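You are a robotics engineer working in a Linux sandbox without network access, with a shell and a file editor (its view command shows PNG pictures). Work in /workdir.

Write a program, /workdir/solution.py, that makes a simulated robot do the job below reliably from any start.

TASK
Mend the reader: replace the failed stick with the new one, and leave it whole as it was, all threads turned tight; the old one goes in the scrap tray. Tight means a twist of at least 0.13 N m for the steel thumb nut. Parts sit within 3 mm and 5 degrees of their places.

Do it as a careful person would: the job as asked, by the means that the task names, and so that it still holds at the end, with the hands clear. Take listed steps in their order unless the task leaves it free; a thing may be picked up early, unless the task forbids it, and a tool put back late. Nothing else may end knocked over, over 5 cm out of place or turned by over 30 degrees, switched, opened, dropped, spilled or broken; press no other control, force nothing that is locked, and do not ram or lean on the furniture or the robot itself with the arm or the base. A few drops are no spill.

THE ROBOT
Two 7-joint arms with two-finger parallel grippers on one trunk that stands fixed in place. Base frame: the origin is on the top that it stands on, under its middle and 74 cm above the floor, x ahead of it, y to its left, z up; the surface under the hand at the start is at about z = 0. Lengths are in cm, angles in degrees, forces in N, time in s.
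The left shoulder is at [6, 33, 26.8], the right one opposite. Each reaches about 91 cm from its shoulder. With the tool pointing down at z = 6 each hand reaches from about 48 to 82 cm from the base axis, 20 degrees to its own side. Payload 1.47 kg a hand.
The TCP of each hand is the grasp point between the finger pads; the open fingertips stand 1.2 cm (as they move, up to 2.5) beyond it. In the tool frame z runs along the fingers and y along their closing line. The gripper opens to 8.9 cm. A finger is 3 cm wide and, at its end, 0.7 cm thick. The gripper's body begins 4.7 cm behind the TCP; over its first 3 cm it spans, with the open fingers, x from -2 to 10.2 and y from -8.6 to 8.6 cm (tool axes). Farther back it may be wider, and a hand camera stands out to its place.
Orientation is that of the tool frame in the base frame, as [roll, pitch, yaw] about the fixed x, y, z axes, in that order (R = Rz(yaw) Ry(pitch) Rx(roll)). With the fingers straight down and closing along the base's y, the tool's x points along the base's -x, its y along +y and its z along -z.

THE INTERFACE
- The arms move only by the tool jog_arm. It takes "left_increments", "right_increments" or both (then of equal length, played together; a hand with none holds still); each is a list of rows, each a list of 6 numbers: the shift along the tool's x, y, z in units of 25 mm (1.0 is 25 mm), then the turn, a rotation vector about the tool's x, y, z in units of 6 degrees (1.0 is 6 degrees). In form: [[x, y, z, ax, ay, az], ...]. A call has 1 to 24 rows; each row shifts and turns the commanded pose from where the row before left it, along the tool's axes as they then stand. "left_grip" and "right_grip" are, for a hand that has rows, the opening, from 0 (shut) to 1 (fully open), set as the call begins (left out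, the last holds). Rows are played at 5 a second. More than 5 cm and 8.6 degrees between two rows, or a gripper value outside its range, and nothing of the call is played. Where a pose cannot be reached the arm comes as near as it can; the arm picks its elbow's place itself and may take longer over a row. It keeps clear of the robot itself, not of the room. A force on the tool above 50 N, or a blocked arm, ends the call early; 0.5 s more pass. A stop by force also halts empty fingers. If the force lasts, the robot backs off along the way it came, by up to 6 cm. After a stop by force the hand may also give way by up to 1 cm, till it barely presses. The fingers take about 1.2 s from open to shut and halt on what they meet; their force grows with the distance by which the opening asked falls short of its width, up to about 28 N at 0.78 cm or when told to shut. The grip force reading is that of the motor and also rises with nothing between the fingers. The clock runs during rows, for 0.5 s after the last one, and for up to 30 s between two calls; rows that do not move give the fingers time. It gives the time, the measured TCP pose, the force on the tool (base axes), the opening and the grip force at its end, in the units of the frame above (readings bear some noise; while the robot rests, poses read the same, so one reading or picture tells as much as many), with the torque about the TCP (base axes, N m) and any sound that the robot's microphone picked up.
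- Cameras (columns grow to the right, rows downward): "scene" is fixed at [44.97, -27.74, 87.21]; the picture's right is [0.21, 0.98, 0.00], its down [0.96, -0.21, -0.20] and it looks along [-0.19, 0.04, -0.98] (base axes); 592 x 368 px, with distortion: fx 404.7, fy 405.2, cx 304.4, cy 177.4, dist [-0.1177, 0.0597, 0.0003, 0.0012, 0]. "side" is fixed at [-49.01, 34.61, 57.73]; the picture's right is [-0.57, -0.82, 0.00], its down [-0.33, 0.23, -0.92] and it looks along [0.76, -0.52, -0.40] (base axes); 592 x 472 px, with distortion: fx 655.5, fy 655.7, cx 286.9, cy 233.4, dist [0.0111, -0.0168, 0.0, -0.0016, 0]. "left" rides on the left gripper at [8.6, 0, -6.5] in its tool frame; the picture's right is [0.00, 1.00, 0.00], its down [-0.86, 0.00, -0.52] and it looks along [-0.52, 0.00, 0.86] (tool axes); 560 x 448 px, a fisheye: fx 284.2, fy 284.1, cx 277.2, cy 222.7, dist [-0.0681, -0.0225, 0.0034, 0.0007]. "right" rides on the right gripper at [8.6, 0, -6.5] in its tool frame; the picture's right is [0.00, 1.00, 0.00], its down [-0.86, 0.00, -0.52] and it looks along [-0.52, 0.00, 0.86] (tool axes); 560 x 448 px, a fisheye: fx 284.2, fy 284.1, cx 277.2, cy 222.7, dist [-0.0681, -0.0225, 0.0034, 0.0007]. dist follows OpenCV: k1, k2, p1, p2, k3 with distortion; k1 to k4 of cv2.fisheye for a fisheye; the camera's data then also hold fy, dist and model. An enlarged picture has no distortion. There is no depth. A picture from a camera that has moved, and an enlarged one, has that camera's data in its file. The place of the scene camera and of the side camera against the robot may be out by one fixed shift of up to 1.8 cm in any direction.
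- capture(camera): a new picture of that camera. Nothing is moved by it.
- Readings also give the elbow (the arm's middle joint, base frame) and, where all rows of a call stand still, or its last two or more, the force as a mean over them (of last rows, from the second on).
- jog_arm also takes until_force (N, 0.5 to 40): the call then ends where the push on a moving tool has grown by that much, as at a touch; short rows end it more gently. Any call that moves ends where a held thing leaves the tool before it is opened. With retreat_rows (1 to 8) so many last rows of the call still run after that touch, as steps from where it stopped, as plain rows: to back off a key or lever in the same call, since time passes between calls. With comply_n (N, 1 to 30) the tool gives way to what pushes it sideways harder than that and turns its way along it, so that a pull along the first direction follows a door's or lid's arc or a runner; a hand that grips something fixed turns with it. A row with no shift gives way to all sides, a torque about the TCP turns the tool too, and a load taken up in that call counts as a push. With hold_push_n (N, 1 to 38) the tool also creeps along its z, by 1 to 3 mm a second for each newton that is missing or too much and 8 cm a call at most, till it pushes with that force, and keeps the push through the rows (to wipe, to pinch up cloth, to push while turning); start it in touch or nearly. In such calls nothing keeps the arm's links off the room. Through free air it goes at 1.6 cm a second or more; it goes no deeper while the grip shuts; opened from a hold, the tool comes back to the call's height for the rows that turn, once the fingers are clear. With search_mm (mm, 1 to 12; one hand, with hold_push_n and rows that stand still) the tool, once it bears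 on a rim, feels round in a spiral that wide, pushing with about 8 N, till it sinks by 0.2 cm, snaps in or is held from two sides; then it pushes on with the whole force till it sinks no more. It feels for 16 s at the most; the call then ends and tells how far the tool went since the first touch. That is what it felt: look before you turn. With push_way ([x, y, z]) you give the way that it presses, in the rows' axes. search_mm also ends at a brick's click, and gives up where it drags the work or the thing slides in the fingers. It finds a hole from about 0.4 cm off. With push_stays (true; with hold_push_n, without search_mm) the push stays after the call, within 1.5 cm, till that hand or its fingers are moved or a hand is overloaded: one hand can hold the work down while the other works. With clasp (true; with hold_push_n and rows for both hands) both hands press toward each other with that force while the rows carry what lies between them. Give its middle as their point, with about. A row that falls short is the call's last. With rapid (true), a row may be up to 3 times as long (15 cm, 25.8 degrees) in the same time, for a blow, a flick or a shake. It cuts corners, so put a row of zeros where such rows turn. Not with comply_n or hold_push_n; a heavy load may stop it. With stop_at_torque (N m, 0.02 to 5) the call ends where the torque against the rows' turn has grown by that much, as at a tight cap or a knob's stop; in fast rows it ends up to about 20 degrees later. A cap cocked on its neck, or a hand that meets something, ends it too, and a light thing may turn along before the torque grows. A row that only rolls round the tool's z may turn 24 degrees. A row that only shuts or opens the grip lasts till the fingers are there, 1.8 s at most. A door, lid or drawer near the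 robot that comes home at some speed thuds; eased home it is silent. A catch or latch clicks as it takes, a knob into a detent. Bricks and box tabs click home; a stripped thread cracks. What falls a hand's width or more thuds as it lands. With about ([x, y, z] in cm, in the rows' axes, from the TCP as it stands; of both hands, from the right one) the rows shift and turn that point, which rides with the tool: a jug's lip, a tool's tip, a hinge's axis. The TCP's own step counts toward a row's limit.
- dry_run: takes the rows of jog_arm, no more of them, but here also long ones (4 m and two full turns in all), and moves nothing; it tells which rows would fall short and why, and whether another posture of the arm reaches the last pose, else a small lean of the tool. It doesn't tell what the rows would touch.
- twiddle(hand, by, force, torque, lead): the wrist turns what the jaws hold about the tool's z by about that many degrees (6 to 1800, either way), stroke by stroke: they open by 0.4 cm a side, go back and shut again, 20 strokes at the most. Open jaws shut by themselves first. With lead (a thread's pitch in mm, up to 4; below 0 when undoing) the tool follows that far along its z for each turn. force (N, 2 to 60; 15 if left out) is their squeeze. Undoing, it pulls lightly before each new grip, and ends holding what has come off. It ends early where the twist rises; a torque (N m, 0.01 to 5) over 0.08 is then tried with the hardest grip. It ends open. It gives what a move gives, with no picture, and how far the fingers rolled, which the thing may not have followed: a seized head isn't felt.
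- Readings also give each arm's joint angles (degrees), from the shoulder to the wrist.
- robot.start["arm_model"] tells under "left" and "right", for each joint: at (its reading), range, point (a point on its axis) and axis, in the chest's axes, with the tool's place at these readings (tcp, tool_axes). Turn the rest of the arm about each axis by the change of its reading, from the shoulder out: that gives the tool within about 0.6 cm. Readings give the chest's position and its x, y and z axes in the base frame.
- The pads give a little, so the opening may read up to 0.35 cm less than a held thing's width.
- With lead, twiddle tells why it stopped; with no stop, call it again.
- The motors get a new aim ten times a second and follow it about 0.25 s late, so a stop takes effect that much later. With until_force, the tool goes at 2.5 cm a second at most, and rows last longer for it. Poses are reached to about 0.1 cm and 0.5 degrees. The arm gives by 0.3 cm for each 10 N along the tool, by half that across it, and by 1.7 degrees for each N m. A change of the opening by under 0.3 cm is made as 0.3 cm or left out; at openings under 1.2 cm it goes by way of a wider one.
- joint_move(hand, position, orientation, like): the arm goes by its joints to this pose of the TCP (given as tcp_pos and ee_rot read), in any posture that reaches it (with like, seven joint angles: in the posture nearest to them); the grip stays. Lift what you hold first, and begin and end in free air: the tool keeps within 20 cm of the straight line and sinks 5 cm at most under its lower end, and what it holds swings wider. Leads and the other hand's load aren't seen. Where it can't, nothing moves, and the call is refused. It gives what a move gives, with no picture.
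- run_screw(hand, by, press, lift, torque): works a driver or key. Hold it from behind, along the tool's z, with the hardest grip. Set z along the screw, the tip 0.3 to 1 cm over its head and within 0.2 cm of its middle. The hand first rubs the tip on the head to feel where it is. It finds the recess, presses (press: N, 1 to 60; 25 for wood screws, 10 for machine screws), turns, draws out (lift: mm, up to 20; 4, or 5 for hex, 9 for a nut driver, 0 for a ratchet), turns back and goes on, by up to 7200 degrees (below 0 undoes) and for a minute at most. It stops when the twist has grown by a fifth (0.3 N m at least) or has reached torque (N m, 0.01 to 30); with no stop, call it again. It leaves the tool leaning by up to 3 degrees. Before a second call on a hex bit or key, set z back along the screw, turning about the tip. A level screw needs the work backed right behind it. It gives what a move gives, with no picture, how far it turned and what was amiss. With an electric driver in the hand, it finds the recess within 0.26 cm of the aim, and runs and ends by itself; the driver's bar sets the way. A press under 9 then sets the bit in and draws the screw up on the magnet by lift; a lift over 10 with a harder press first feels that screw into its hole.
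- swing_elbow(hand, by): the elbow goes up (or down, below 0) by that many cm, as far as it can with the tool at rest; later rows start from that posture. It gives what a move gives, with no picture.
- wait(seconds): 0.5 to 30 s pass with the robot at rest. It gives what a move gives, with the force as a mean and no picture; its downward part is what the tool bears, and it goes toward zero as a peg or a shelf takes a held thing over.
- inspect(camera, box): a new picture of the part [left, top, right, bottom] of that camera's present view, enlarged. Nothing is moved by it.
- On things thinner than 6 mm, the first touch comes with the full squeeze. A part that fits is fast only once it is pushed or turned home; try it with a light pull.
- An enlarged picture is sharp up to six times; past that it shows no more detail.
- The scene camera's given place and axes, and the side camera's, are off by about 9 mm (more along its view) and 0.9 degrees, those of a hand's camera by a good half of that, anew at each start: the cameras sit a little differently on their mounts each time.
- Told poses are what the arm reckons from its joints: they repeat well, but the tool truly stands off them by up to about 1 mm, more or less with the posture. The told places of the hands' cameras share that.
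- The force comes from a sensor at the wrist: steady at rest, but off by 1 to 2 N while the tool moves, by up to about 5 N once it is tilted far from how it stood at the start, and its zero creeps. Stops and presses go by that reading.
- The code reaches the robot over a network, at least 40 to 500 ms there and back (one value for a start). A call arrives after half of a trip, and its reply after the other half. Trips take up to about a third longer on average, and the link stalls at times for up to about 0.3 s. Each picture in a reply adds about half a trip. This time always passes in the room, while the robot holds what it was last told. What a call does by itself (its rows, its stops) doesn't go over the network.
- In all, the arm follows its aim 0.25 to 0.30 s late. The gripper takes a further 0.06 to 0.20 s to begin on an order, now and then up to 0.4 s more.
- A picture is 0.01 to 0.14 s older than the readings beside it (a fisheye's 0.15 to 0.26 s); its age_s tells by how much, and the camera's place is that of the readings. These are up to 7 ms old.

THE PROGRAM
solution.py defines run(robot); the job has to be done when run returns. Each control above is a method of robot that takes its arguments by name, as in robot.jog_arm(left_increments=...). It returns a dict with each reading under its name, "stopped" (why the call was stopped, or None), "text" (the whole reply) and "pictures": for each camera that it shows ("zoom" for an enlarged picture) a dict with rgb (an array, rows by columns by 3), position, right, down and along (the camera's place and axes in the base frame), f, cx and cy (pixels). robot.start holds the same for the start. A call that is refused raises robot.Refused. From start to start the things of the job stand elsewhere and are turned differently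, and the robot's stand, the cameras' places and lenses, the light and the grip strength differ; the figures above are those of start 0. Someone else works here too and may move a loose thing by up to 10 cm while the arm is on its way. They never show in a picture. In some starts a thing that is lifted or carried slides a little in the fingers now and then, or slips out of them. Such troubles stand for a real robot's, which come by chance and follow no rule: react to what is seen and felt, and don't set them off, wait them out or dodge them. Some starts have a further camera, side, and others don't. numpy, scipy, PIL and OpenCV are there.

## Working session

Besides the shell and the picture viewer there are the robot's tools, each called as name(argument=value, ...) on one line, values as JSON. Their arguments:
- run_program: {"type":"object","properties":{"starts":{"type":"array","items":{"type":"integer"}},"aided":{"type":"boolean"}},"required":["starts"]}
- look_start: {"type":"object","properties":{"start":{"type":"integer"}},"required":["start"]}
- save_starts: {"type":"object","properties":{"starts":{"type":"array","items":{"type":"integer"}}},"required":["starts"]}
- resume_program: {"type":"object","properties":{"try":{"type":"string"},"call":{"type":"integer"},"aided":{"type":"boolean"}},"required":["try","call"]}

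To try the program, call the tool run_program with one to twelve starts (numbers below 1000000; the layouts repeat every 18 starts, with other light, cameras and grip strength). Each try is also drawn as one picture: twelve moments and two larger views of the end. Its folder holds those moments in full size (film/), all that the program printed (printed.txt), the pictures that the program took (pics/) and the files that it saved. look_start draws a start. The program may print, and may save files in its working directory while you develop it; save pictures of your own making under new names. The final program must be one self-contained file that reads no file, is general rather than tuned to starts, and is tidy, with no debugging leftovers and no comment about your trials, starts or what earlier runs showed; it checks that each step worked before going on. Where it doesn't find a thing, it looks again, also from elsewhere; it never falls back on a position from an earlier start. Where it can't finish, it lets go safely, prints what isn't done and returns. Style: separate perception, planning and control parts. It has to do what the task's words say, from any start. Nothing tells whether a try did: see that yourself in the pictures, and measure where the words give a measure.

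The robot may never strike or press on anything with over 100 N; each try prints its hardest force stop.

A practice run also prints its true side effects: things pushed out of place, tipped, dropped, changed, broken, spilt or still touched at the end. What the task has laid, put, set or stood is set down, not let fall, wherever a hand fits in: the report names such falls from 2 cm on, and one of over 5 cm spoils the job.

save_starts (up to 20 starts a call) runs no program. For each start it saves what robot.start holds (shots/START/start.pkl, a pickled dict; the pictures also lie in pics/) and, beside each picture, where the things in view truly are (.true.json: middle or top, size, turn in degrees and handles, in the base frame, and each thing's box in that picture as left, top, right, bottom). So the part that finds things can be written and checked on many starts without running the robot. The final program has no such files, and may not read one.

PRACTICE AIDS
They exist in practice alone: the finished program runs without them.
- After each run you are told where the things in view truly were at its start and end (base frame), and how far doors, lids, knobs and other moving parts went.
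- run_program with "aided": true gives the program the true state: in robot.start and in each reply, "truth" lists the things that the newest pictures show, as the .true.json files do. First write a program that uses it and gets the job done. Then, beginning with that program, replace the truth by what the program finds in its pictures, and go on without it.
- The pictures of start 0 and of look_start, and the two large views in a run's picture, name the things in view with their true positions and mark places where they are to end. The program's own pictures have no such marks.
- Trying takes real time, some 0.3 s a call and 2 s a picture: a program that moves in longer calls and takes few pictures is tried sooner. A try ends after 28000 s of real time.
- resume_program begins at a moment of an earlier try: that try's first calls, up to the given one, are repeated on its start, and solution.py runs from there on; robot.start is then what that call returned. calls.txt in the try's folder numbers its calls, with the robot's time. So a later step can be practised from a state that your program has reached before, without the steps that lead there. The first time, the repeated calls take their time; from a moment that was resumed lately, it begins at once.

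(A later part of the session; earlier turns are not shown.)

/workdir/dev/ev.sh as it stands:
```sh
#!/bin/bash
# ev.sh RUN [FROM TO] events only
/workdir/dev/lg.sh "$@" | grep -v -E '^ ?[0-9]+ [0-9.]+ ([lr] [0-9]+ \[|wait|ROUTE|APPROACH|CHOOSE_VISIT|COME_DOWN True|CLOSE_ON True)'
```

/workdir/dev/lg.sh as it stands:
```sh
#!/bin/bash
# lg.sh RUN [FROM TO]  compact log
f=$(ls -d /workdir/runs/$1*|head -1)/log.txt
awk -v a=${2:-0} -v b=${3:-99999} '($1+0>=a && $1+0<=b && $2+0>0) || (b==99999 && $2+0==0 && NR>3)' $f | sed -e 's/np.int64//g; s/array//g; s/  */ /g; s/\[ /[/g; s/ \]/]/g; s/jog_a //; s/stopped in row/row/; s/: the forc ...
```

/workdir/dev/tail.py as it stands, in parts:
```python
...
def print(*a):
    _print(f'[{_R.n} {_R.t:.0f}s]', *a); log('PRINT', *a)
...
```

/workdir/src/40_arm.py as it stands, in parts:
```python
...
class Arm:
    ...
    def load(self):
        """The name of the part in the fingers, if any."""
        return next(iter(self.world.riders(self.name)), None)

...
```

```bash
cd /workdir; dev/lg.sh 031_start21 489 530 | cut -c1-250; echo; dev/ev.sh 031_start21 334 420 | cut -c1-200
```

```text
 489 840.5 RATE reader left 0.87 [25.54 5.12 0.03] yaw -91.6 moved [0 0.01 0.03 0.02 0.04 0.06] ERR [0.04 0.02 -0.02] yaw 0.4 tilt 0
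 489 840.5 PRINT STICK [-0.58 -0.02 -0.02 -0.01 -0.19 0.09]
 489 840.5 ===== 10 put the old stick in the tray
 489 840.5 CHOOSE_VISIT ('left', (3))
 490 843.4 l 1 [0 0 0 0 0 0] grip=3.2 -> [25.5, 5.3, 12.0] [-179.7, 0.2, 88.6] F [0.8, 0.0, -0.7] T [-0.01, 0.12, -0.02] w 3.19 
 490 843.4 ROUTE ('left', ([25.52, 5.11, 8.58]), 'top 12.0 cost 0.1')
 490 843.4 APPROACH (([53., -27., 2., 124., 1., 83., 143.]), '0.1')
 491 845.6 l 7 [-0.17 0.03 3.43 -0.24 0.07 0.15] -> [25.54, 5.1, 8.64] [179.9, 0.0, 88.6] F [0.8, 0.0, -0.7] T [-0.01, 0.12, -0.01] w 3.19 
 492 845.6 RATE reader left 0.99 [25.52 5.12 0.04] yaw -91.6 moved [0 -0.02 0.04 0.23 0.03 0] ERR [0.01 0.02 -0.01] yaw 0.4 tilt 0
 493 847.7 l 6 [0.01 -0.04 2.11 -0.18 -0.06 0.05] force=6 -> [25.53, 5.08, 6.5] [179.9, 0.0, 88.6] F [0.7, -0.2, -0.4] T [0.03, 0.11, -0.01] w 3.19 
 494 849.9 l 8 [0.01 -0.02 2.4 -0.04 -0.05 0.04] force=5 -> [25.5, 5.09, 4.07] [179.9, 0.0, 88.6] F [0.6, 0.0, -0.4] T [-0.01, 0.09, -0.01] w 3.19 
 494 849.9 COME_DOWN True
 495 851.3 l 1 [0 0 0 0 0 0] grip=1.2 -> [25.53, 5.07, 4.08] [179.7, 0.0, 88.4] F [0.3, 0.0, -0.5] T [0.0, 0.05, -0.01] w 2.21 
 495 851.3 CLOSE_ON True
 496 853.9 l 10 [-0.02 0.04 -2.2 -0.08 0.08 0.07] force=9 -> [25.51, 5.1, 6.25] [179.7, 0.1, 88.4] F [0.5, 0.0, -1.0] T [-0.01, 0.07, -0.02] w 2.21 
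 496 853.9 ROUTE ('left', ([10.57, -18.39, 6.07]), 'top 7.6 cost 0.2')
 496 853.9 APPROACH (([83., 0., 2., 98., -0., 82., 30]), '0.0')
 497 856.6 l 24 [-14.71 5.55 -1.34 0.21 -0.23 87.65] -> [23.88, -0.57, 7.64] [179.6, 0.0, 55.4] F [0.6, 0.4, -0.7] T [-0.06, 0.08, -0.02] w 1.2 q [56 -1 6 147 0 34 117] STOP row 11 (left hand): the held thing left the tool; the co
 498 857.8 wait ([0.7, 0.4, -0.8], [-0.06, 0.1, -0.02]) ([-0.2, -0.6, -1.0], [0.08, -0.02, -0.03]) 
 498 857.8 PRINT the old stick slipped out of the fingers; looking for it
 499 859.0 l 1 [0 0 0 0 0 0] grip=3.2 -> [23.88, -0.57, 7.62] [179.6, 0.1, 55.5] F [0.7, 0.4, -0.7] T [-0.06, 0.1, -0.02] w 3.19 
 500 860.2 l 3 [-0.01 0.04 -6.37 0 -0.07 -0.07] -> [23.86, -0.59, 14.02] [179.6, 0.1, 55.5] F [0.5, 0.1, -0.8] T [-0.02, 0.07, -0.02] w 3.19 q [56 -10 6 143 1 46 116] 
 502 860.2 RATE old stick left 0.00 [24.31 0.84 0] yaw -112.0 moved [0 0 0 0 0 0] ERR [-0.09 -0.1 -2.] yaw 3.0 tilt 90
 503 860.2 RATE old stick left 0.00 [26.71 0.24 0] yaw -80.0 moved [0 0 0 0 0 0] ERR [2.16 -0.68 -2.] yaw 35.0 tilt 90
 504 860.2 RATE old stick left 0.12 [27.69 9.93 0] yaw 72.0 moved [-1.98 -0.03 0 0 0 -179.98] ERR [3.11 8.47 -2.] yaw 7.0 tilt 90
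 505 862.3 l 4 [-0.03 0.05 -7.99 0 0 0] -> [23.91, -0.57, 22.02] [179.6, 0.1, 55.5] F [0.7, 0.2, -0.6] T [-0.03, 0.1, -0.02] w 3.19 q [55 -17 7 136 2 61 116] 
 507 862.3 RATE old stick left 0.00 [24.11 0.64 0] yaw -112.0 moved [0 0 0 0 0 0] ERR [-0.29 -0.3 -2.] yaw 3.0 tilt 90
 508 862.3 RATE old stick left 0.00 [26.71 0.24 0] yaw -80.0 moved [0 0 0 0 0 0] ERR [2.16 -0.68 -2.] yaw 35.0 tilt 90
 509 862.3 RATE old stick left 0.17 [27.61 9.98 0] yaw 72.3 moved [-1.81 -0.06 0 0 0 -179.69] ERR [3.03 8.51 -2.] yaw 7.3 tilt 90
 510 864.4 l 4 [0.02 0.08 -7.99 0 0 0] -> [23.91, -0.58, 29.93] [179.6, 0.1, 55.5] F [0.7, 0.0, -0.8] T [-0.01, 0.1, -0.02] w 3.19 q [54 -20 7 125 2 74 115] 
 512 864.4 RATE old stick left 0.00 [24.31 0.84 0] yaw -112.0 moved [0 0 0 0 0 0] ERR [-0.09 -0.1 -2.] yaw 3.0 tilt 90
 513 864.4 RATE old stick left 0.29 [11.5 -14.3 0] yaw 124.2 moved [0.27 -0.2 0 0 0 -179.84] ERR [-12.85 -15.73 -2.] yaw 59.2 tilt 90
 514 864.4 RATE old stick left 0.19 [27.63 9.39 0] yaw 72.9 moved [-1.19 -0.05 0 0 0 -179.09] ERR [3.04 7.92 -2.] yaw 7.9 tilt 90
 514 864.4 ROUTE ('left', ([-22.59, 49.51, 34.]), 'top 34.0 cost 8.1')
 514 864.4 APPROACH (([-149., -29., -0., 126., -0., 83., 0]), '0.0')
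 514 864.4 ROUTE ('left', ([23.91, -0.58, 34.]), 'top 34.0 cost 0.0')
 515 868.1 l 7 [-0.01 0.02 -4.02 0.4 0.1 0] -> [23.91, -0.61, 33.97] [179.8, 0.0, 55.5] F [0.8, -0.1, -0.9] T [0.01, 0.11, -0.02] w 3.19 
 516 872.8 joint l 1 [0 0 0 0 0 0] -> [-22.61, 49.48, 33.96] [179.9, 0.2, 150.2] F [0.5, -0.1, -0.9] T [0.02, 0.08, -0.01] w 3.19 q [-145 -29 -4 126 -2 83 2] 
 516 872.8 ROUTE ('left', ([-22.59, 49.51, 34.]), 'top 34.0 cost 0.0')
 518 872.8 RATE old stick None 0.00 [25.6 1.2 0] yaw -112.0 moved [0 0 0 0 0 0] ERR [1.2 0.26 -2.] yaw 3.0 tilt 90
 519 872.8 RATE old stick None 0.44 [7.12 -14.49 0] yaw -144.9 moved [0.71 -0.22 0 0 0 -4.94] ERR [-17.15 -15.52 -2.] yaw -29.9 tilt 90
 520 872.8 RATE old stick None 0.31 [8.01 -18.37 0] yaw -53.9 moved [0.95 0.29 0 0 0 -1.91] ERR [-16.65 -19.34 -2.] yaw 61.1 tilt 90
 520 872.8 ROUTE ('left', ([32.2 , 51.36, 30]), 'top 34.0 cost 1.1')
 520 872.8 APPROACH (([-36., -31., 1., 127., 0., 84., -61.]), '0.0')
 521 881.1 l 24 [10.13 38.09 2.48 0.25 -0.15 106.93] -> [11.81, 64.77, 31.53] [-179.8, 0.3, 42.9] F [0.5, 0.1, -0.6] T [-0.02, 0.07, -0.01] w 3.19 q [-102 -32 17 131 9 81 -46] 
 522 885.1 l 17 [17.65 17.67 1.53 0.09 0.05 68.13] -> [32.2, 51.26, 29.97] [-180.0, 0.3, -25.2] F [0.4, 0.4, -0.3] T [-0.05, 0.05, -0.01] w 3.19 q [-75 -37 30 133 18 81 -78] 
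 524 885.1 RATE old stick left 0.19 [19.11 34.01 0] yaw 19.4 moved [-1.48 0.27 0 0 0 -172.62] ERR [-5.65 32.71 -2.] yaw -45.6 tilt 90
 525 885.1 RATE old stick left 0.10 [26.38 59.62 0] yaw -0.1 moved [-1.12 -0.74 0 0 0 -176.05] ERR [1.6 58.42 -2.] yaw -65.1 tilt 90
 526 885.1 RATE old stick left 0.00 [25.74 45.59 0] yaw 179.9 moved [-0.14 -0.02 0 0 0 -0.12] ERR [1.52 44.39 -2.] yaw -65.1 tilt 90
 526 885.1 ROUTE ('left', ([36.06, 22.07, 30]), 'top 39.3 cost 5.3')
 526 885.1 APPROACH (([19., -31., 1., 127., 1., 84., 99.]), '0.0')
 526 885.1 ROUTE ('left', ([32.2 , 51.26, 34.]), 'top 34.0 cost 0.0')
 527 889.5 l 7 [0 0.03 -4.04 0.02 0.15 0.09] -> [32.22, 51.2, 33.99] [179.8, 0.0, -25.1] F [0.7, 0.3, -0.9] T [-0.04, 0.1, -0.02] w 3.19 
 528 893.8 joint l 1 [0 0 0 0 0 0] -> [36.05, 22.09, 34.0] [179.9, -0.2, 80.1] F [0.7, 0.1, -0.9] T [-0.01, 0.09, -0.01] w 3.19 q [19 -31 1 127 0 84 100] 
 528 893.8 ROUTE ('left', ([36.06, 22.07, 30]), 'top 34.0 cost 0.0')
 529 895.9 l 7 [-0.02 0 4. 0.03 -0.06 0.03] -> [36.09, 22.07, 30.02] [179.9, -0.2, 80.0] F [0.7, 0.3, -0.7] T [-0.05, 0.1, -0.01] w 3.19 

 334 550.8 RATE reader left 0.89 [25.69 5.14 0.03] yaw -93.1 moved [-0.01 0 0.03 -0.03 -0.04 0] ERR [0 0.04 -0.02] yaw -0.1 tilt 0
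 334 550.8 ===== 8 pull the plug
 334 550.8 CHOOSE_PAIR ('right', 88, 5) cpu 2.0
 336 562.4 joint l 1 [0 0 0 0 0 0] -> [-22.56, 49.46, 34.0] [180.0, 0.0, 150.2] F [0.7, 0.0, 0.0] T [0.0, 0.11, -0.01] w 5.99 q [-146 -29 -3 126 -2 83 2] 
 338 569.6 joint r 1 [0 0 0 0 0 0] -> [25.73, 3.19, 34.02] [-179.9, 0.0, -58.3] F [-0.6, -0.2, 0.0] T [0.02, -0.1, -0.02] w 0.0 q [48 -13 12 112 3 81 117] 
 340 573.1 RATE reader right 0.88 [25.71 5.08 0.02] yaw -93.2 moved [0.05 0.02 0.02 0.19 -0.08 -0.1] ERR [0.01 -0.01 -0.03] yaw -0.2 tilt 0
 342 578.9 joint l 1 [0 0 0 0 0 0] -> [25.98, 10.22, 34.05] [-179.9, -0.1, 86.9] F [0.7, -0.1, -0.6] T [0.0, 0.1, -0.01] w 2.6 q [0 -43 32 128 21 90 112] 
 344 582.4 RATE reader left 0.82 [25.76 5.13 0.03] yaw -93.1 moved [-0.05 0.04 0.03 -0.01 0.01 0.05] ERR [0.06 0.03 -0.02] yaw -0.1 tilt 0
 355 597.4 RATE reader left 0.91 [25.76 5.13 0.03] yaw -93.1 moved [0 0.01 0.03 -0.03 -0.01 0.01] ERR [0.06 0.03 -0.02] yaw -0.1 tilt 0
 372 629.0 joint r 1 [0 0 0 0 0 0] -> [-22.59, -49.45, 34.0] [-180.0, -0.1, -149.9] F [-0.6, -0.2, -0.1] T [0.02, -0.09, -0.03] w 0.0 q [-145 -29 -4 126 -2 83 2] 
 372 629.0 CHOOSE_PAIR ('right', 88, 5) cpu 2.2
 374 638.7 joint l 1 [0 0 0 0 0 0] -> [-22.57, 49.42, 33.95] [179.9, 0.1, 150.0] F [0.5, 0.2, -0.5] T [-0.03, 0.07, 0.0] w 2.55 q [-146 -29 -3 126 -2 83 2] 
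 376 644.5 joint r 1 [0 0 0 0 0 0] -> [25.71, 3.18, 34.02] [180.0, 0.0, -58.0] F [-0.6, -0.4, -0.6] T [0.04, -0.08, -0.02] w 0.0 q [47 -13 13 112 3 81 117] 
 378 648.0 RATE reader right 0.88 [25.61 5.06 0] yaw -92.2 moved [0.08 -0.15 0 0.18 -0.11 0.88] ERR [0 -0.04 -0.05] yaw -0.2 tilt 0
 380 654.1 joint l 1 [0 0 0 0 0 0] -> [25.74, 10.26, 33.99] [179.9, -0.3, 87.4] F [0.2, -0.2, -0.5] T [0.03, 0.03, 0.0] w 2.55 q [12 -40 26 129 16 88 119] 
 382 657.6 RATE reader left 0.83 [25.62 5.09 0] yaw -92.3 moved [-0.03 0 0 -0.01 0.05 -0.05] ERR [0.02 -0.01 -0.05] yaw -0.3 tilt 0
 395 674.7 RATE reader left 0.92 [25.62 5.1 -0.01] yaw -92.3 moved [-0.02 0 -0.01 -0.01 0.01 0] ERR [0.02 0 -0.06] yaw -0.3 tilt 0
 410 703.1 joint r 1 [0 0 0 0 0 0] -> [-22.63, -49.46, 33.97] [-179.7, 0.2, -149.9] F [-0.5, -0.5, -0.5] T [0.06, -0.05, -0.04] w 0.0 q [-144 -29 -5 125 -2 84 2] 
 412 708.8 RATE second nut left 0.98 [34.09 -10.3 0] yaw 86.7 moved [-0.09 0.02 0 0 0 0] ERR [-0.11 0 -0.05] yaw 88.7 tilt 0
 413 708.8 REFIT plug on left True rating 0.88 moved [0.06 0 -0.02 0 2.71 0] ERR [0.01 0.06 0.06] yaw -0.3 tilt 3
 415 713.3 THREAD_ON True
 416 714.9 SLIDE_ON True
 419 717.5 RATE second nut left 0.81 [34.11 -10.35 0] yaw 86.7 moved [-0.05 -0.02 0 0 0 0] ERR [-0.09 -0.05 -0.05] yaw 88.7 tilt 0
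 420 717.5 REFIT plug on second nut True rating 0.96 moved [-0.05 0 0 0.02 0 0] ERR [-0.04 -0.05 0.02] yaw -0.3 tilt 0
 420 717.5 PRINT CONFIRM plug True [-0.05 0 0 0.02 0 0]
 420 717.5 ===== 9 draw the old stick from its socket
```

```bash
cd /workdir; dev/lg.sh 031_start23 455 480 | cut -c1-250; grep -n "STOP" runs/031_start23/log.txt | cut -c1-330
```

```text
 455 786.2 REFIT old stick on tray True rating 0.95 moved [0 0 -0.01 0 0.1 0] ERR [0.03 -0.02 -0.01] yaw -0.1 tilt 90
 455 786.2 PRINT CONFIRM old stick True [0 0 -0.01 0 0.1 0]
 455 786.2 ===== 11 lay the new stick in
 455 786.2 CHOOSE_VISIT ('left', (0))
 455 786.2 ROUTE ('right', ([-22.57, -49.51, 34.]), 'top 34.0 cost 39.0')
 455 786.2 APPROACH (([-153., -29., 2., 126., 1., 83., -1.]), '0.0')
 455 786.2 ROUTE ('right', ([34.87, -22.6 , 34.]), 'top 34.0 cost 1.0')
 456 791.9 r 14 [0.03 0 -26.49 0 -0.13 0] -> [34.84, -22.67, 33.94] [-180.0, -0.1, 31.1] F [-0.5, -0.6, -0.3] T [0.1, -0.07, 0.01] w 3.18 q [-105 45 144 128 -24 92 16] 
 457 797.8 joint r 1 [0 0 0 0 0 0] -> [-22.57, -49.51, 34.01] [-179.9, 0.0, -149.9] F [-0.1, -0.4, 0.3] T [0.06, -0.02, 0.02] w 3.18 q [-148 -29 -2 126 -1 83 1] 
 457 797.8 ROUTE ('right', ([-22.57, -49.51, 34.]), 'top 34.0 cost 0.0')
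 458 799.3 l 1 [0 0 0 0 0 0] grip=3.2 -> [-22.57, 49.52, 33.96] [-179.9, 0.0, 150.0] F [-0.4, 0.1, -0.3] T [0.03, -0.04, 0.0] w 3.18 
 458 799.3 ROUTE ('left', ([23.32, 68.18, 7.18]), 'top 34.0 cost 0.3')
 458 799.3 APPROACH (([-64., -17., 0., 116., 0., 81., 26.]), '0.0')
 459 805.0 l 24 [-1.24 32.21 16.35 0.01 0.07 36.77] -> [1.34, 69.46, 17.57] [-179.7, 0.0, 113.4] F [-0.5, -0.3, -0.3] T [0.07, -0.06, -0.01] w 3.18 q [-120 -17 22 142 8 54 10] 
 460 809.0 l 17 [-6.03 21.5 10.41 -0.04 0.01 23.4] -> [23.32, 68.11, 7.21] [-180.0, 0.2, 89.7] F [-0.4, -0.3, -0.2] T [0.07, -0.05, 0.0] w 3.18 q [-102 2 38 144 -2 34 27] 
 461 809.0 RATE new stick left 0.60 [23.32 66.27 0] yaw -90.7 moved [-1.91 0 0 0 0 179.46] ERR [1.42 96.05 0] yaw 23.3 tilt 90
 463 809.0 RATE new stick left 0.60 [23.33 67.09 0] yaw -90.7 moved [-1.28 -0.25 0 0 0 -178.72] ERR [1.44 96.87 0] yaw 23.3 tilt 90
 464 809.0 RATE new stick left 0.63 [23.34 67.09 0] yaw 89.3 moved [0.92 -0.18 0 0 0 1.35] ERR [1.43 96.31 0] yaw 23.3 tilt 90
 465 809.0 RATE new stick left 0.23 [28.7 67.97 0] yaw -5.9 moved [-1.81 0.17 0 0 0 -177.9] ERR [6.52 97.49 0] yaw -71.9 tilt 90
 466 813.5 l 6 [-1.07 0.03 2.09 -0.05 0.08 0.48] force=6 -> [23.29, 67.05, 5.08] [-180.0, -0.2, 89.2] F [-0.3, -0.3, -0.3] T [0.07, -0.03, -0.01] w 3.18 
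 467 815.2 l 8 [0.01 0.01 2.4 0 -0.06 -0.04] force=5 -> [23.36, 67.06, 3.93] [179.9, -0.1, 89.2] F [-0.7, -0.5, 1.3] T [0.03, -0.1, -0.02] w 3.18 STOP row 6 (left hand) touch
 467 815.2 COME_DOWN False
 468 816.1 l 1 [0 0 0 0 0 0] grip=3.2 -> [23.36, 67.06, 3.93] [-180.0, -0.2, 89.2] F [-0.5, -0.3, 0.9] T [0.03, -0.07, 0.0] w 3.18 
 469 817.5 l 4 [0.01 0.01 -4.5 0 0 0] -> [23.36, 67.07, 8.46] [180.0, 0.1, 89.3] F [-0.4, 0.0, -0.2] T [0.04, -0.05, 0.0] w 3.18 
 469 817.5 CHOOSE_VISIT ('left', (0))
 470 818.7 l 1 [0 0 0 0 0 0] grip=3.2 -> [23.36, 67.06, 8.44] [180.0, 0.1, 89.3] F [-0.3, 0.0, -0.4] T [0.04, -0.02, 0.0] w 3.18 
 470 818.7 ROUTE ('left', ([23.34, 67.09, 7.18]), 'top 8.4 cost 0.1')
 470 818.7 APPROACH (([-67., -19., 4., 117., 1., 81., 25.]), '0.0')
 471 820.7 l 6 [0.03 -0.02 1.26 0.03 -0.01 -0.1] -> [23.3, 67.08, 7.15] [180.0, 0.1, 89.3] F [-0.3, -0.1, -0.2] T [0.05, -0.03, 0.0] w 3.18 
 472 820.7 RATE new stick left 0.55 [23.3 67.06 0] yaw 89.7 moved [-0.03 0.04 0 0 0 0.39] ERR [1.4 96.28 0] yaw 23.7 tilt 90
 474 820.7 RATE new stick left 0.57 [23.3 67.05 0] yaw 89.7 moved [0.36 -0.17 0 0 0 -2.25] ERR [1.4 96.27 0] yaw 23.7 tilt 90
 475 820.7 RATE new stick left 0.42 [26.51 68.55 0] yaw -0.2 moved [-0.23 -0.54 0 0 0 -0.21] ERR [4.33 98.06 0] yaw -66.2 tilt 90
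 476 820.7 RATE new stick left 0.57 [23.33 67.64 0] yaw 90.4 moved [-1.04 0.11 0 0 0 -5.57] ERR [1.43 96.86 0] yaw 24.4 tilt 90
 477 825.1 l 6 [-0.03 -0.03 2.09 0 0.03 -0.41] force=6 -> [23.2, 67.03, 4.98] [-180.0, 0.1, 89.8] F [-0.4, -0.2, -0.3] T [0.06, -0.05, 0.0] w 3.18 
 478 826.2 l 2 [0.01 0.03 -0.03 0 0.03 0.02] -> [23.32, 67.02, 5.14] [-180.0, 0.1, 89.7] F [-0.6, -0.2, -0.2] T [0.06, -0.07, 0.0] w 3.18 
 479 827.8 l 8 [0.01 -0.01 2.42 0 0.03 -0.01] force=5 -> [23.28, 67.07, 3.93] [179.9, 0.2, 89.7] F [-1.2, -1.0, 1.9] T [0.07, -0.04, -0.01] w 3.18 STOP row 5 (left hand) touch
 479 827.8 COME_DOWN False
 480 828.7 l 1 [0 0 0 0 0 0] grip=3.2 -> [23.29, 67.07, 3.93] [179.9, 0.1, 89.8] F [-0.6, 0.1, 0.2] T [0.07, -0.09, 0.0] w 3.18 
223: 178  319.1   jog_a l 10 [ 0.03 -0.01  0.9  -0.05 -0.08  0.01] force=3.5 -> [41.51, -7.25, 2.84] [180.0, 0.6, -110.0] F [0.1, -0.4, -0.1] T [0.11, -0.01, 0.01] w 2.17   STOP stopped in row 9 (left hand): the force on the tool changed by as much as was asked; the commanded pose now li
361: 302  523.9   jog_a l 10 [ 0.01 -0.01  0.89 -0.04  0.03  0.05] force=3.5 -> [7.0, -11.74, 2.85] [-179.9, 0.6, -110.0] F [-0.5, -0.7, 0.2] T [0.11, -0.05, 0.0] w 2.2   STOP stopped in row 7 (left hand): the force on the tool changed by as much as was asked; the commanded pose now li
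386: 318  553.6   jog_a l 10 [-0.01 -0.01  0.87 -0.   -0.03 -0.07] force=3.5 -> [47.53, -1.23, 3.43] [179.9, 0.0, -79.5] F [-0.2, -0.4, 0.0] T [0.14, -0.02, 0.0] w 4.79   STOP stopped in row 8 (left hand): the force on the tool changed by as much as was asked; the commanded pose now li
411: 334  582.8   jog_a l 10 [ 0.02 -0.01  0.88  0.03 -0.06  0.02] force=3.5 -> [33.93, -4.15, 2.65] [180.0, 0.1, -109.6] F [-0.6, -0.4, 0.5] T [0.23, -0.07, 0.02] w 4.38   STOP stopped in row 8 (left hand): the force on the tool changed by as much as was asked; the commanded pose now li
452: 353  628.2   jog_a r 9 [ 0.66 -0.    0.86  0.06 -0.03  0.03] force=4 -> [20.12, -6.5, 5.11] [179.7, 35.9, -40.0] F [-0.1, -1.3, 1.6] T [0.06, -0.01, -0.07] w 0.0   STOP stopped in row 8 (right hand): the force on the tool changed by as much as was asked; the commanded pose now l
474: 373  654.0   jog_a l 3 [-0.04 -0.   -0.14  0.    0.    0.  ] -> [22.97, 0.93, 5.4] [179.8, 15.0, 70.3] F [0.0, 0.0, -0.4] T [0.03, 0.02, 0.01] w 1.47  HEARD pop, pop STOP stopped in row 2 (right hand): the force on the tool passed its limit at 50 N (the readings are from after the
525: 403  713.3   jog_a l 9 [ 0.57  0.01  0.97 -0.03  0.06  0.07] force=4 -> [26.13, 3.37, 4.02] [-179.9, 30.1, 69.8] F [0.1, 0.2, 0.2] T [-0.02, 0.04, 0.0] w 0.0   STOP stopped in row 9 (left hand): the force on the tool changed by as much as was asked; the commanded pose now li
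583: 446  782.2   jog_a r 10 [-0.01  0.    0.9  -0.01 -0.01 -0.04] force=3.5 -> [34.9, -22.59, 3.0] [-180.0, -0.1, 31.1] F [-0.1, -0.6, 0.7] T [0.04, -0.02, 0.02] w 2.2   STOP stopped in row 7 (right hand): the force on the tool changed by as much as was asked; the commanded pose now l
612: 467  815.2   jog_a l 8 [ 0.01  0.01  2.4   0.   -0.06 -0.04] force=5 -> [23.36, 67.06, 3.93] [179.9, -0.1, 89.2] F [-0.7, -0.5, 1.3] T [0.03, -0.1, -0.02] w 3.18   STOP stopped in row 6 (left hand): the force on the tool changed by as much as was asked; the commanded pose now li
627: 479  827.8   jog_a l 8 [ 0.01 -0.01  2.42 -0.    0.03 -0.01] force=5 -> [23.28, 67.07, 3.93] [179.9, 0.2, 89.7] F [-1.2, -1.0, 1.9] T [0.07, -0.04, -0.01] w 3.18   STOP stopped in row 5 (left hand): the force on the tool changed by as much as was asked; the commanded pose now li
641: 490  839.5   jog_a l 7 [ 0.   -0.01  2.4  -0.    0.03 -0.02] force=5 -> [23.43, 67.02, 3.93] [179.9, 0.1, 90.3] F [-0.7, -0.7, 1.1] T [0.08, -0.1, -0.01] w 3.18   STOP stopped in row 5 (left hand): the force on the tool changed by as much as was asked; the commanded pose now li
655: 501  851.3   jog_a l 7 [-0.    0.    2.39 -0.    0.03 -0.03] force=5 -> [23.34, 67.04, 3.92] [179.9, 0.0, 90.8] F [-1.4, -0.9, 1.1] T [0.06, -0.1, -0.02] w 3.18   STOP stopped in row 5 (left hand): the force on the tool changed by as much as was asked; the commanded pose now li
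```

```bash
cd /workdir; dev/lg.sh 031_start20 695 812 | grep -v -E "PRINT|ROUTE|APPROACH" | cut -c1-175 | awk 'NR<50 || NR%3==0'; python3 - <<'E'
import pickle,glob
f=sorted(glob.glob('/workdir/runs/031_start20/v_07*.pkl')+glob.glob('/workdir/runs/031_start20/v_08[01]*.pkl')+glob.glob('/workdir/runs/031_start20/v_060*.pkl'))
for x in f:
    d=pickle.load(open(x,'rb')); print(x[-10:],[t for t in d['truth'] if 'steel' in t['name']][:1])
E
```

```text
 695 1337.3 l 13 [0 0 0 0 0 47.] torque=0.2 grip=1.1 -> [24.03, -7.52, 5.68] [-179.9, 0.0, 25.1] F [0.8, -0.6, 0.3] T [0.13, 0.09, -0.02] w 2.16 
 696 1339.0 l 3 [0 0 0 0 0 -46.97] grip=2.7 -> [24.03, -7.53, 5.66] [-179.9, 0.1, 71.9] F [0.6, -1.0, 0.2] T [0.15, 0.08, -0.01] w 2.68 
 697 1343.0 l 13 [0 0 0 0 0 47.] torque=0.2 grip=1.1 -> [24.0, -7.49, 5.65] [-179.9, 0.1, 24.7] F [0.7, -0.7, 0.2] T [0.13, 0.11, -0.01] w 2.21 
 698 1344.8 l 3 [0 0 0 0 0 -47.13] grip=2.7 -> [24.04, -7.48, 5.72] [-179.9, -0.3, 72.0] F [0.7, -1.0, 0.1] T [0.17, 0.1, -0.02] w 2.68 
 699 1349.2 l 13 [0 0 0 0 0 47.] torque=0.2 grip=1.1 -> [24.08, -7.47, 5.68] [-179.8, 0.0, 29.7] F [0.8, -0.5, 0.0] T [0.13, 0.11, -0.07] w 2.16 STOP row 13 (left hand): the t
 700 1350.8 l 3 [0 0 0 0 0 -42.33] grip=2.7 -> [24.1, -7.47, 5.67] [-179.8, 0.1, 72.5] F [0.9, -1.0, -0.1] T [0.16, 0.13, -0.01] w 2.64 
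 701 1353.5 l 13 [0 0 0 0 0 47.] torque=0.2 grip=1.1 -> [24.06, -7.47, 5.67] [-179.8, 0.1, 62.2] F [0.5, -0.4, 0.4] T [0.13, 0.1, -0.16] w 2.11 STOP row 5 (left hand): the tor
 702 1355.1 l 3 [0 0 0 0 0 -9.83] grip=2.7 -> [24.06, -7.47, 5.66] [-179.8, 0.1, 72.3] F [0.7, -1.0, -0.1] T [0.14, 0.1, -0.01] w 2.64 
 703 1357.6 l 13 [0 0 0 0 0 47.] torque=0.2 grip=1.1 -> [24.06, -7.46, 5.66] [-179.8, 0.1, 61.9] F [0.7, -0.8, 0.0] T [0.18, 0.09, -0.15] w 2.11 STOP row 5 (left hand): the to
 704 1359.2 l 3 [0 0 0 0 0 -10.13] grip=2.7 -> [24.05, -7.47, 5.65] [-179.8, 0.1, 72.7] F [0.7, -0.9, 0.0] T [0.13, 0.09, -0.01] w 2.64 
 705 1361.8 l 13 [0 0 0 0 0 47.] torque=0.2 grip=1.1 -> [24.06, -7.46, 5.65] [-179.8, 0.1, 61.8] F [0.7, -0.9, 0.1] T [0.14, 0.08, -0.11] w 2.11 STOP row 5 (left hand): the to
 706 1363.4 l 3 [0 0 0 0 0 -10.23] grip=2.7 -> [24.06, -7.46, 5.63] [-179.8, 0.1, 72.5] F [1.0, -0.9, -0.3] T [0.13, 0.14, -0.01] w 2.64 
 707 1366.1 l 13 [0 0 0 0 0 47.] torque=0.2 grip=1.1 -> [24.07, -7.44, 5.63] [-179.8, 0.1, 61.3] F [1.3, -1.1, -0.3] T [0.11, 0.11, -0.18] w 2.11 STOP row 5 (left hand): the t
 708 1367.7 l 3 [0 0 0 0 0 -10.73] grip=2.7 -> [24.07, -7.45, 5.62] [-179.8, 0.1, 72.1] F [0.6, -0.7, -0.1] T [0.11, 0.09, 0.0] w 2.64 
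 709 1370.5 l 13 [0 0 0 0 0 47.] torque=0.2 grip=1.1 -> [24.08, -7.43, 5.63] [-179.8, 0.1, 60.8] F [1.0, -1.1, 0.0] T [0.15, 0.09, -0.19] w 2.11 STOP row 5 (left hand): the to
 710 1372.4 l 3 [0 0 0 0 0 -11.23] grip=2.7 -> [24.09, -7.43, 5.61] [-179.8, 0.1, 72.3] F [0.7, -0.8, -0.3] T [0.13, 0.1, -0.01] w 2.64 
 711 1375.2 l 13 [0 0 0 0 0 47.] torque=0.2 grip=1.1 -> [24.09, -7.41, 5.61] [-179.8, 0.1, 59.8] F [1.0, -0.4, 0.3] T [0.13, 0.13, -0.16] w 2.11 STOP row 5 (left hand): the to
 712 1376.8 l 3 [0 0 0 0 0 -12.23] grip=2.7 -> [24.11, -7.4, 5.59] [-179.8, 0.1, 72.6] F [0.6, -0.9, -0.5] T [0.13, 0.09, -0.01] w 2.64 
 713 1379.6 l 13 [0 0 0 0 0 47.] torque=0.2 grip=1.1 -> [24.1, -7.4, 5.59] [-179.8, 0.1, 59.6] F [1.1, -1.5, 0.3] T [0.11, 0.03, -0.15] w 2.11 STOP row 6 (left hand): the torq
 714 1381.2 l 3 [0 0 0 0 0 -12.43] grip=2.7 -> [24.12, -7.35, 5.55] [-179.8, 0.1, 72.5] F [0.8, -0.6, 0.0] T [0.09, 0.12, -0.01] w 2.64 
 715 1384.0 l 13 [0 0 0 0 0 47.] torque=0.2 grip=1.1 -> [24.1, -7.35, 5.54] [-179.8, 0.2, 59.3] F [0.9, -1.1, -0.3] T [0.11, 0.13, -0.19] w 2.11 STOP row 6 (left hand): the to
 716 1385.9 l 3 [0 0 0 0 0 -12.73] grip=2.7 -> [24.1, -7.34, 5.52] [-179.8, 0.2, 72.2] F [0.8, -0.8, 0.1] T [0.11, 0.12, -0.01] w 2.64 
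 717 1388.7 l 13 [0 0 0 0 0 47.] torque=0.2 grip=1.1 -> [24.1, -7.34, 5.52] [-179.9, 0.2, 58.9] F [0.9, -1.4, -0.3] T [0.15, 0.13, -0.18] w 2.11 STOP row 6 (left hand): the to
 718 1390.3 l 3 [0 0 0 0 0 -13.13] grip=2.7 -> [24.11, -7.33, 5.49] [-179.8, 0.2, 72.6] F [0.7, -1.1, -0.1] T [0.17, 0.1, 0.0] w 2.64 
 719 1393.1 l 13 [0 0 0 0 0 47.] torque=0.2 grip=1.1 -> [24.13, -7.33, 5.49] [-179.9, 0.2, 58.4] F [1.1, -1.2, -0.4] T [0.12, 0.09, -0.16] w 2.11 STOP row 6 (left hand): the t
 720 1394.8 l 3 [0 0 0 0 0 -13.63] grip=2.7 -> [24.11, -7.32, 5.47] [-179.8, 0.2, 72.7] F [0.6, -1.2, -0.1] T [0.15, 0.09, 0.0] w 2.64 
 721 1397.6 l 13 [0 0 0 0 0 47.] torque=0.2 grip=1.1 -> [24.14, -7.31, 5.46] [-179.9, 0.2, 57.9] F [0.6, -1.5, -0.1] T [0.11, 0.02, -0.17] w 2.11 STOP row 6 (left hand): the t
 722 1399.5 l 3 [0 0 0 0 0 -14.13] grip=2.7 -> [24.13, -7.32, 5.45] [-179.9, 0.3, 72.6] F [0.6, -1.8, -0.2] T [0.15, 0.12, -0.01] w 2.64 
 723 1404.9 l 13 [0 0 0 0 0 47.] torque=0.2 grip=1.1 -> [24.13, -7.28, 5.45] [180.0, 0.2, 28.2] F [1.1, -1.0, 0.1] T [0.13, 0.1, -0.12] w 2.11 STOP row 13 (left hand): the tor
 724 1406.6 l 3 [0 0 0 0 0 -43.83] grip=2.7 -> [24.1, -7.31, 5.44] [-179.9, 0.3, 72.3] F [0.3, -1.5, -0.3] T [0.1, 0.09, -0.02] w 2.64 
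 725 1409.4 l 13 [0 0 0 0 0 47.] torque=0.2 grip=1.1 -> [24.06, -7.23, 5.44] [-179.7, 0.1, 57.4] F [0.1, -0.4, 0.3] T [0.09, 0.12, -0.15] w 2.11 STOP row 6 (left hand): the to
 726 1411.1 l 3 [0 0 0 0 0 -14.63] grip=2.7 -> [24.07, -7.26, 5.44] [-179.7, 0.1, 72.3] F [0.3, -1.6, -0.3] T [0.09, 0.12, -0.02] w 2.64 
 727 1414.8 l 13 [0 0 0 0 0 47.] torque=0.2 grip=1.1 -> [24.06, -7.26, 5.45] [-179.8, 0.1, 48.1] F [0.6, -1.4, -0.2] T [0.14, 0.11, -0.1] w 2.11 STOP row 9 (left hand): the to
 728 1416.5 l 3 [0 0 0 0 0 -23.93] grip=2.7 -> [24.07, -7.28, 5.44] [-179.6, 0.2, 72.5] F [0.5, -1.4, -0.1] T [0.11, 0.09, -0.01] w 2.64 
 729 1418.3 l 13 [0 0 0 0 0 47.] torque=0.2 grip=1.1 -> [23.99, -7.23, 5.45] [-179.6, 0.1, 70.3] F [-0.2, -0.5, 0.1] T [0.15, 0.06, -0.04] w 2.16 STOP row 4 (left hand): the t
 730 1419.5 l 1 [0 0 0 0 0 0] grip=3.2 -> [23.98, -7.25, 5.44] [-179.6, 0.2, 70.3] F [0.2, -1.5, -0.7] T [0.12, 0.13, -0.02] w 3.17 
 731 1421.4 l 5 [-0.01 -0.03 -4.5 0 0 0] -> [23.98, -7.21, 9.93] [-179.6, 0.2, 70.4] F [0.7, -0.7, -0.3] T [0.11, 0.1, 0.0] w 3.17 
 732 1421.4 RATE reader left 0.85 [29.26 -1.45 0.01] yaw -131.8 moved [0.01 -0.04 0.01 -0.31 0.01 -0.32] ERR [-0.04 -0.06 -0.04] yaw 0.2 tilt 0
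 733 1421.4 REFIT first nut on reader True rating 0.90 moved [0.02 -0.02 0 0 0 0] ERR [-0.03 -0.03 -0.04] yaw -11.8 tilt 0
 733 1421.4 ===== 18 put the second nut on
 733 1421.4 CHOOSE_VISIT ('left', (0))
 734 1423.6 l 1 [0 0 0 0 0 0] grip=3.2 -> [23.98, -7.2, 9.9] [-179.6, 0.1, 70.4] F [0.8, -0.6, -0.5] T [0.09, 0.11, -0.01] w 3.17 
 735 1426.4 l 9 [-0.21 0.07 -0.31 -0.08 0.29 22.14] -> [23.92, -7.44, 10.23] [-179.6, 0.1, 48.1] F [0.6, -0.7, -0.5] T [0.11, 0.09, 0.01] w 3.17 
 736 1426.4 RATE reader left 0.86 [29.26 -1.45 0] yaw -131.8 moved [-0.01 0 0 -0.08 0.05 -0.03] ERR [-0.04 -0.05 -0.05] yaw 0.2 tilt 0
 737 1429.0 l 6 [0.02 -0.01 2.11 -0.27 0.02 -23.5] force=6 -> [23.93, -7.48, 8.14] [-179.9, 0.1, 71.6] F [0.6, -0.9, -0.3] T [0.15, 0.09, 0.0] w 3.17 
 738 1431.5 l 8 [0.02 0 2.4 -0.01 0.05 -0.03] force=5 -> [23.97, -7.44, 5.77] [180.0, 0.1, 71.5] F [1.0, -0.9, -0.3] T [0.13, 0.15, 0.01] w 3.17 
 738 1431.5 COME_DOWN True
 739 1433.1 l 1 [0 0 0 0 0 0] grip=1.1 -> [23.95, -7.44, 5.78] [-179.9, -0.4, 71.6] F [0.6, -1.4, 0.1] T [0.11, 0.15, 0.04] w 2.16 
 740 1434.9 wait ([0.5, -0.9, 0.1], [0.19, 0.22, 0.15]) ([0.3, -0.3, 0.0], [0.04, 0.05, -0.01]) 
 742 1438.2 l 4 [0 0 0 0 0 0.5] -> [23.93, -7.41, 5.78] [-179.9, -0.3, 71.0] F [1.5, -1.0, 0.0] T [0.15, 0.25, 0.21] w 2.16 
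 745 1443.2 l 4 [0 0 0 0 0 0.5] -> [23.94, -7.38, 5.82] [-179.8, -0.4, 69.6] F [0.2, 3.0, 1.6] T [0.2, 0.26, 0.11] w 2.16 
 748 1448.1 l 4 [0 0 0 0 0 0.5] -> [23.95, -7.39, 5.81] [-179.7, 0.0, 68.1] F [-1.4, 1.7, 1.3] T [0.15, 0.26, 0.15] w 2.16 
 751 1453.0 l 4 [0 0 0 0 0 0.5] -> [23.95, -7.39, 5.81] [-179.6, -0.2, 66.6] F [0.5, -1.3, -0.6] T [0.08, 0.1, 0.12] w 2.16 
 754 1458.0 l 4 [0 0 0 0 0 0.5] -> [23.94, -7.38, 5.8] [180.0, -0.1, 65.0] F [0.6, -0.2, 0.1] T [0.13, 0.23, 0.2] w 2.21 
 757 1462.9 l 4 [0 0 0 0 0 0.5] -> [23.95, -7.39, 5.8] [-179.6, -0.1, 63.4] F [0.5, -0.9, -0.3] T [0.14, 0.17, 0.03] w 2.21 
 760 1467.9 l 4 [0 0 0 0 0 0.5] -> [23.96, -7.38, 5.8] [-179.8, 0.1, 62.0] F [0.3, -0.1, 0.0] T [0.17, 0.19, 0.02] w 2.21 
 763 1472.8 l 4 [0 0 0 0 0 0.5] -> [23.95, -7.39, 5.8] [-179.6, -0.1, 60.3] F [0.7, 0.0, 0.6] T [0.2, 0.25, 0.01] w 2.21 
 766 1478.0 l 4 [0 0 0 0 0 0.5] -> [23.94, -7.39, 5.79] [-179.7, -0.2, 58.9] F [0.2, 0.3, 0.3] T [0.28, 0.28, 0.01] w 2.21 
 769 1482.9 l 4 [0 0 0 0 0 0.5] -> [23.94, -7.39, 5.8] [-179.8, -0.1, 57.4] F [1.2, -0.4, 0.9] T [0.27, 0.28, 0.01] w 2.21 
 772 1487.9 l 4 [0 0 0 0 0 0.5] -> [23.95, -7.39, 5.79] [-179.7, -0.1, 55.7] F [-1.0, 0.4, -0.3] T [0.16, 0.16, 0.03] w 2.21 
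 775 1492.8 l 4 [0 0 0 0 0 0.5] -> [23.95, -7.39, 5.8] [-179.7, -0.1, 54.1] F [2.0, 1.7, 0.4] T [0.26, 0.14, -0.07] w 2.21 
 778 1497.8 l 4 [0 0 0 0 0 0.5] -> [23.95, -7.4, 5.81] [-179.5, -0.1, 52.8] F [-1.3, 1.3, 1.6] T [0.25, 0.29, -0.08] w 2.16 
 781 1502.3 l 2 [0.03 -0.01 -0.06 0.2 -0.01 0.02] -> [23.95, -7.39, 5.81] [-179.7, -0.1, 51.5] F [1.1, -0.8, 0.4] T [0.25, 0.23, -0.11] w 2.16 
 784 1507.2 l 4 [0 0 0 0 0 -0.5] -> [23.95, -7.38, 5.83] [-179.6, 0.0, 52.8] F [1.7, -2.2, -0.4] T [0.24, 0.2, -0.07] w 2.16 
 787 1512.2 l 4 [0 0 0 0 0 -0.5] -> [23.94, -7.39, 5.83] [-179.4, -0.1, 54.4] F [1.1, -0.7, 0.7] T [0.26, 0.28, -0.11] w 2.21 
 790 1517.1 l 4 [0 0 0 0 0 -0.5] -> [23.94, -7.39, 5.83] [-179.6, 0.0, 56.1] F [0.6, -1.1, 0.5] T [0.27, 0.19, -0.09] w 2.21 
 793 1522.1 l 4 [0 0 0 0 0 -0.5] -> [23.94, -7.39, 5.83] [-179.6, 0.1, 57.4] F [-1.5, 1.2, 1.4] T [0.26, 0.28, -0.06] w 2.21 
 796 1526.6 l 2 [-0.01 -0.02 -0.02 0.21 -0.04 0.1] -> [23.94, -7.4, 5.84] [-179.5, -0.1, 58.6] F [1.4, -0.7, 1.0] T [0.25, 0.3, -0.02] w 2.21 
 798 1529.7 CHOOSE_VISIT ('left', (0))
 801 1533.2 RATE reader left 0.80 [29.28 -1.43 -0.01] yaw -132.0 moved [-0.02 0 -0.01 -0.3 0.04 -0.19] ERR [-0.02 -0.04 -0.07] yaw -0.0 tilt 0
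 803 1538.3 COME_DOWN True
 806 1543.4 l 13 [0 0 0 0 0 47.] torque=0.2 grip=1.1 -> [23.89, -7.43, 5.72] [-179.4, -0.1, 71.4] F [1.3, -2.2, -0.4] T [0.22, 0.18, -0.02] w 2.16 STOP row 3 (left hand): the 
 809 1546.5 RATE reader left 0.81 [29.24 -1.4 0.02] yaw -132.1 moved [0 -0.05 0.02 -0.33 0.05 -0.05] ERR [-0.06 0 -0.03] yaw -0.1 tilt 0
 811 1552.0 l 14 [0.04 -0.14 -23.76 -0.62 -0.1 -0.05] -> [23.82, -7.45, 33.93] [-179.9, 0.0, 71.4] F [0.8, -1.7, -0.1] T [0.24, 0.13, 0.0] w 3.17 q [54 -7 11 106 2 81 136] 
v_0601.pkl [{'name': 'steel thumb nut', 'centre': [12.4, 10.1, 0.6], 'size': [2.2, 2.2, 1.1], 'yaw': -106.0, 'tilt': 0, 'foot_top_z': [0.0, 1.1]}]
v_0602.pkl [{'name': 'steel thumb nut', 'centre': [12.4, 10.1, 0.6], 'size': [2.2, 2.2, 1.1], 'yaw': -106.0, 'tilt': 0, 'foot_top_z': [0.0, 1.1]}]
v_0604.pkl [{'name': 'steel thumb nut', 'centre': [12.4, 10.1, 0.6], 'size': [2.2, 2.2, 1.1], 'yaw': -106.0, 'tilt': 0, 'foot_top_z': [0.0, 1.1]}]
v_0606.pkl [{'name': 'steel thumb nut', 'centre': [12.4, 10.1, 0.6], 'size': [2.2, 2.2, 1.1], 'yaw': -106.0, 'tilt': 0, 'foot_top_z': [0.0, 1.1]}]
v_0732.pkl [{'name': 'steel thumb nut', 'centre': [12.4, 10.1, 0.6], 'size': [2.2, 2.2, 1.1], 'yaw': -106.0, 'tilt': 0, 'foot_top_z': [0.0, 1.1]}]
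v_0733.pkl [{'name': 'steel thumb nut', 'centre': [12.4, 10.1, 0.6], 'size': [2.2, 2.2, 1.1], 'yaw': -106.0, 'tilt': 0, 'foot_top_z': [0.0, 1.1]}]
v_0736.pkl [{'name': 'steel thumb nut', 'centre': [12.4, 10.1, 0.6], 'size': [2.2, 2.2, 1.1], 'yaw': -106.0, 'tilt': 0, 'foot_top_z': [0.0, 1.1]}]
v_0801.pkl [{'name': 'steel thumb nut', 'centre': [12.4, 10.1, 0.6], 'size': [2.2, 2.2, 1.1], 'yaw': -106.0, 'tilt': 0, 'foot_top_z': [0.0, 1.1]}]
v_0809.pkl [{'name': 'steel thumb nut', 'centre': [12.4, 10.1, 0.6], 'size': [2.2, 2.2, 1.1], 'yaw': -106.0, 'tilt': 0, 'foot_top_z': [0.0, 1.1]}]
v_0810.pkl [{'name': 'steel thumb nut', 'centre': [12.4, 10.1, 0.6], 'size': [2.2, 2.2, 1.1], 'yaw': -106.0, 'tilt': 0, 'foot_top_z': [0.0, 1.1]}]
```

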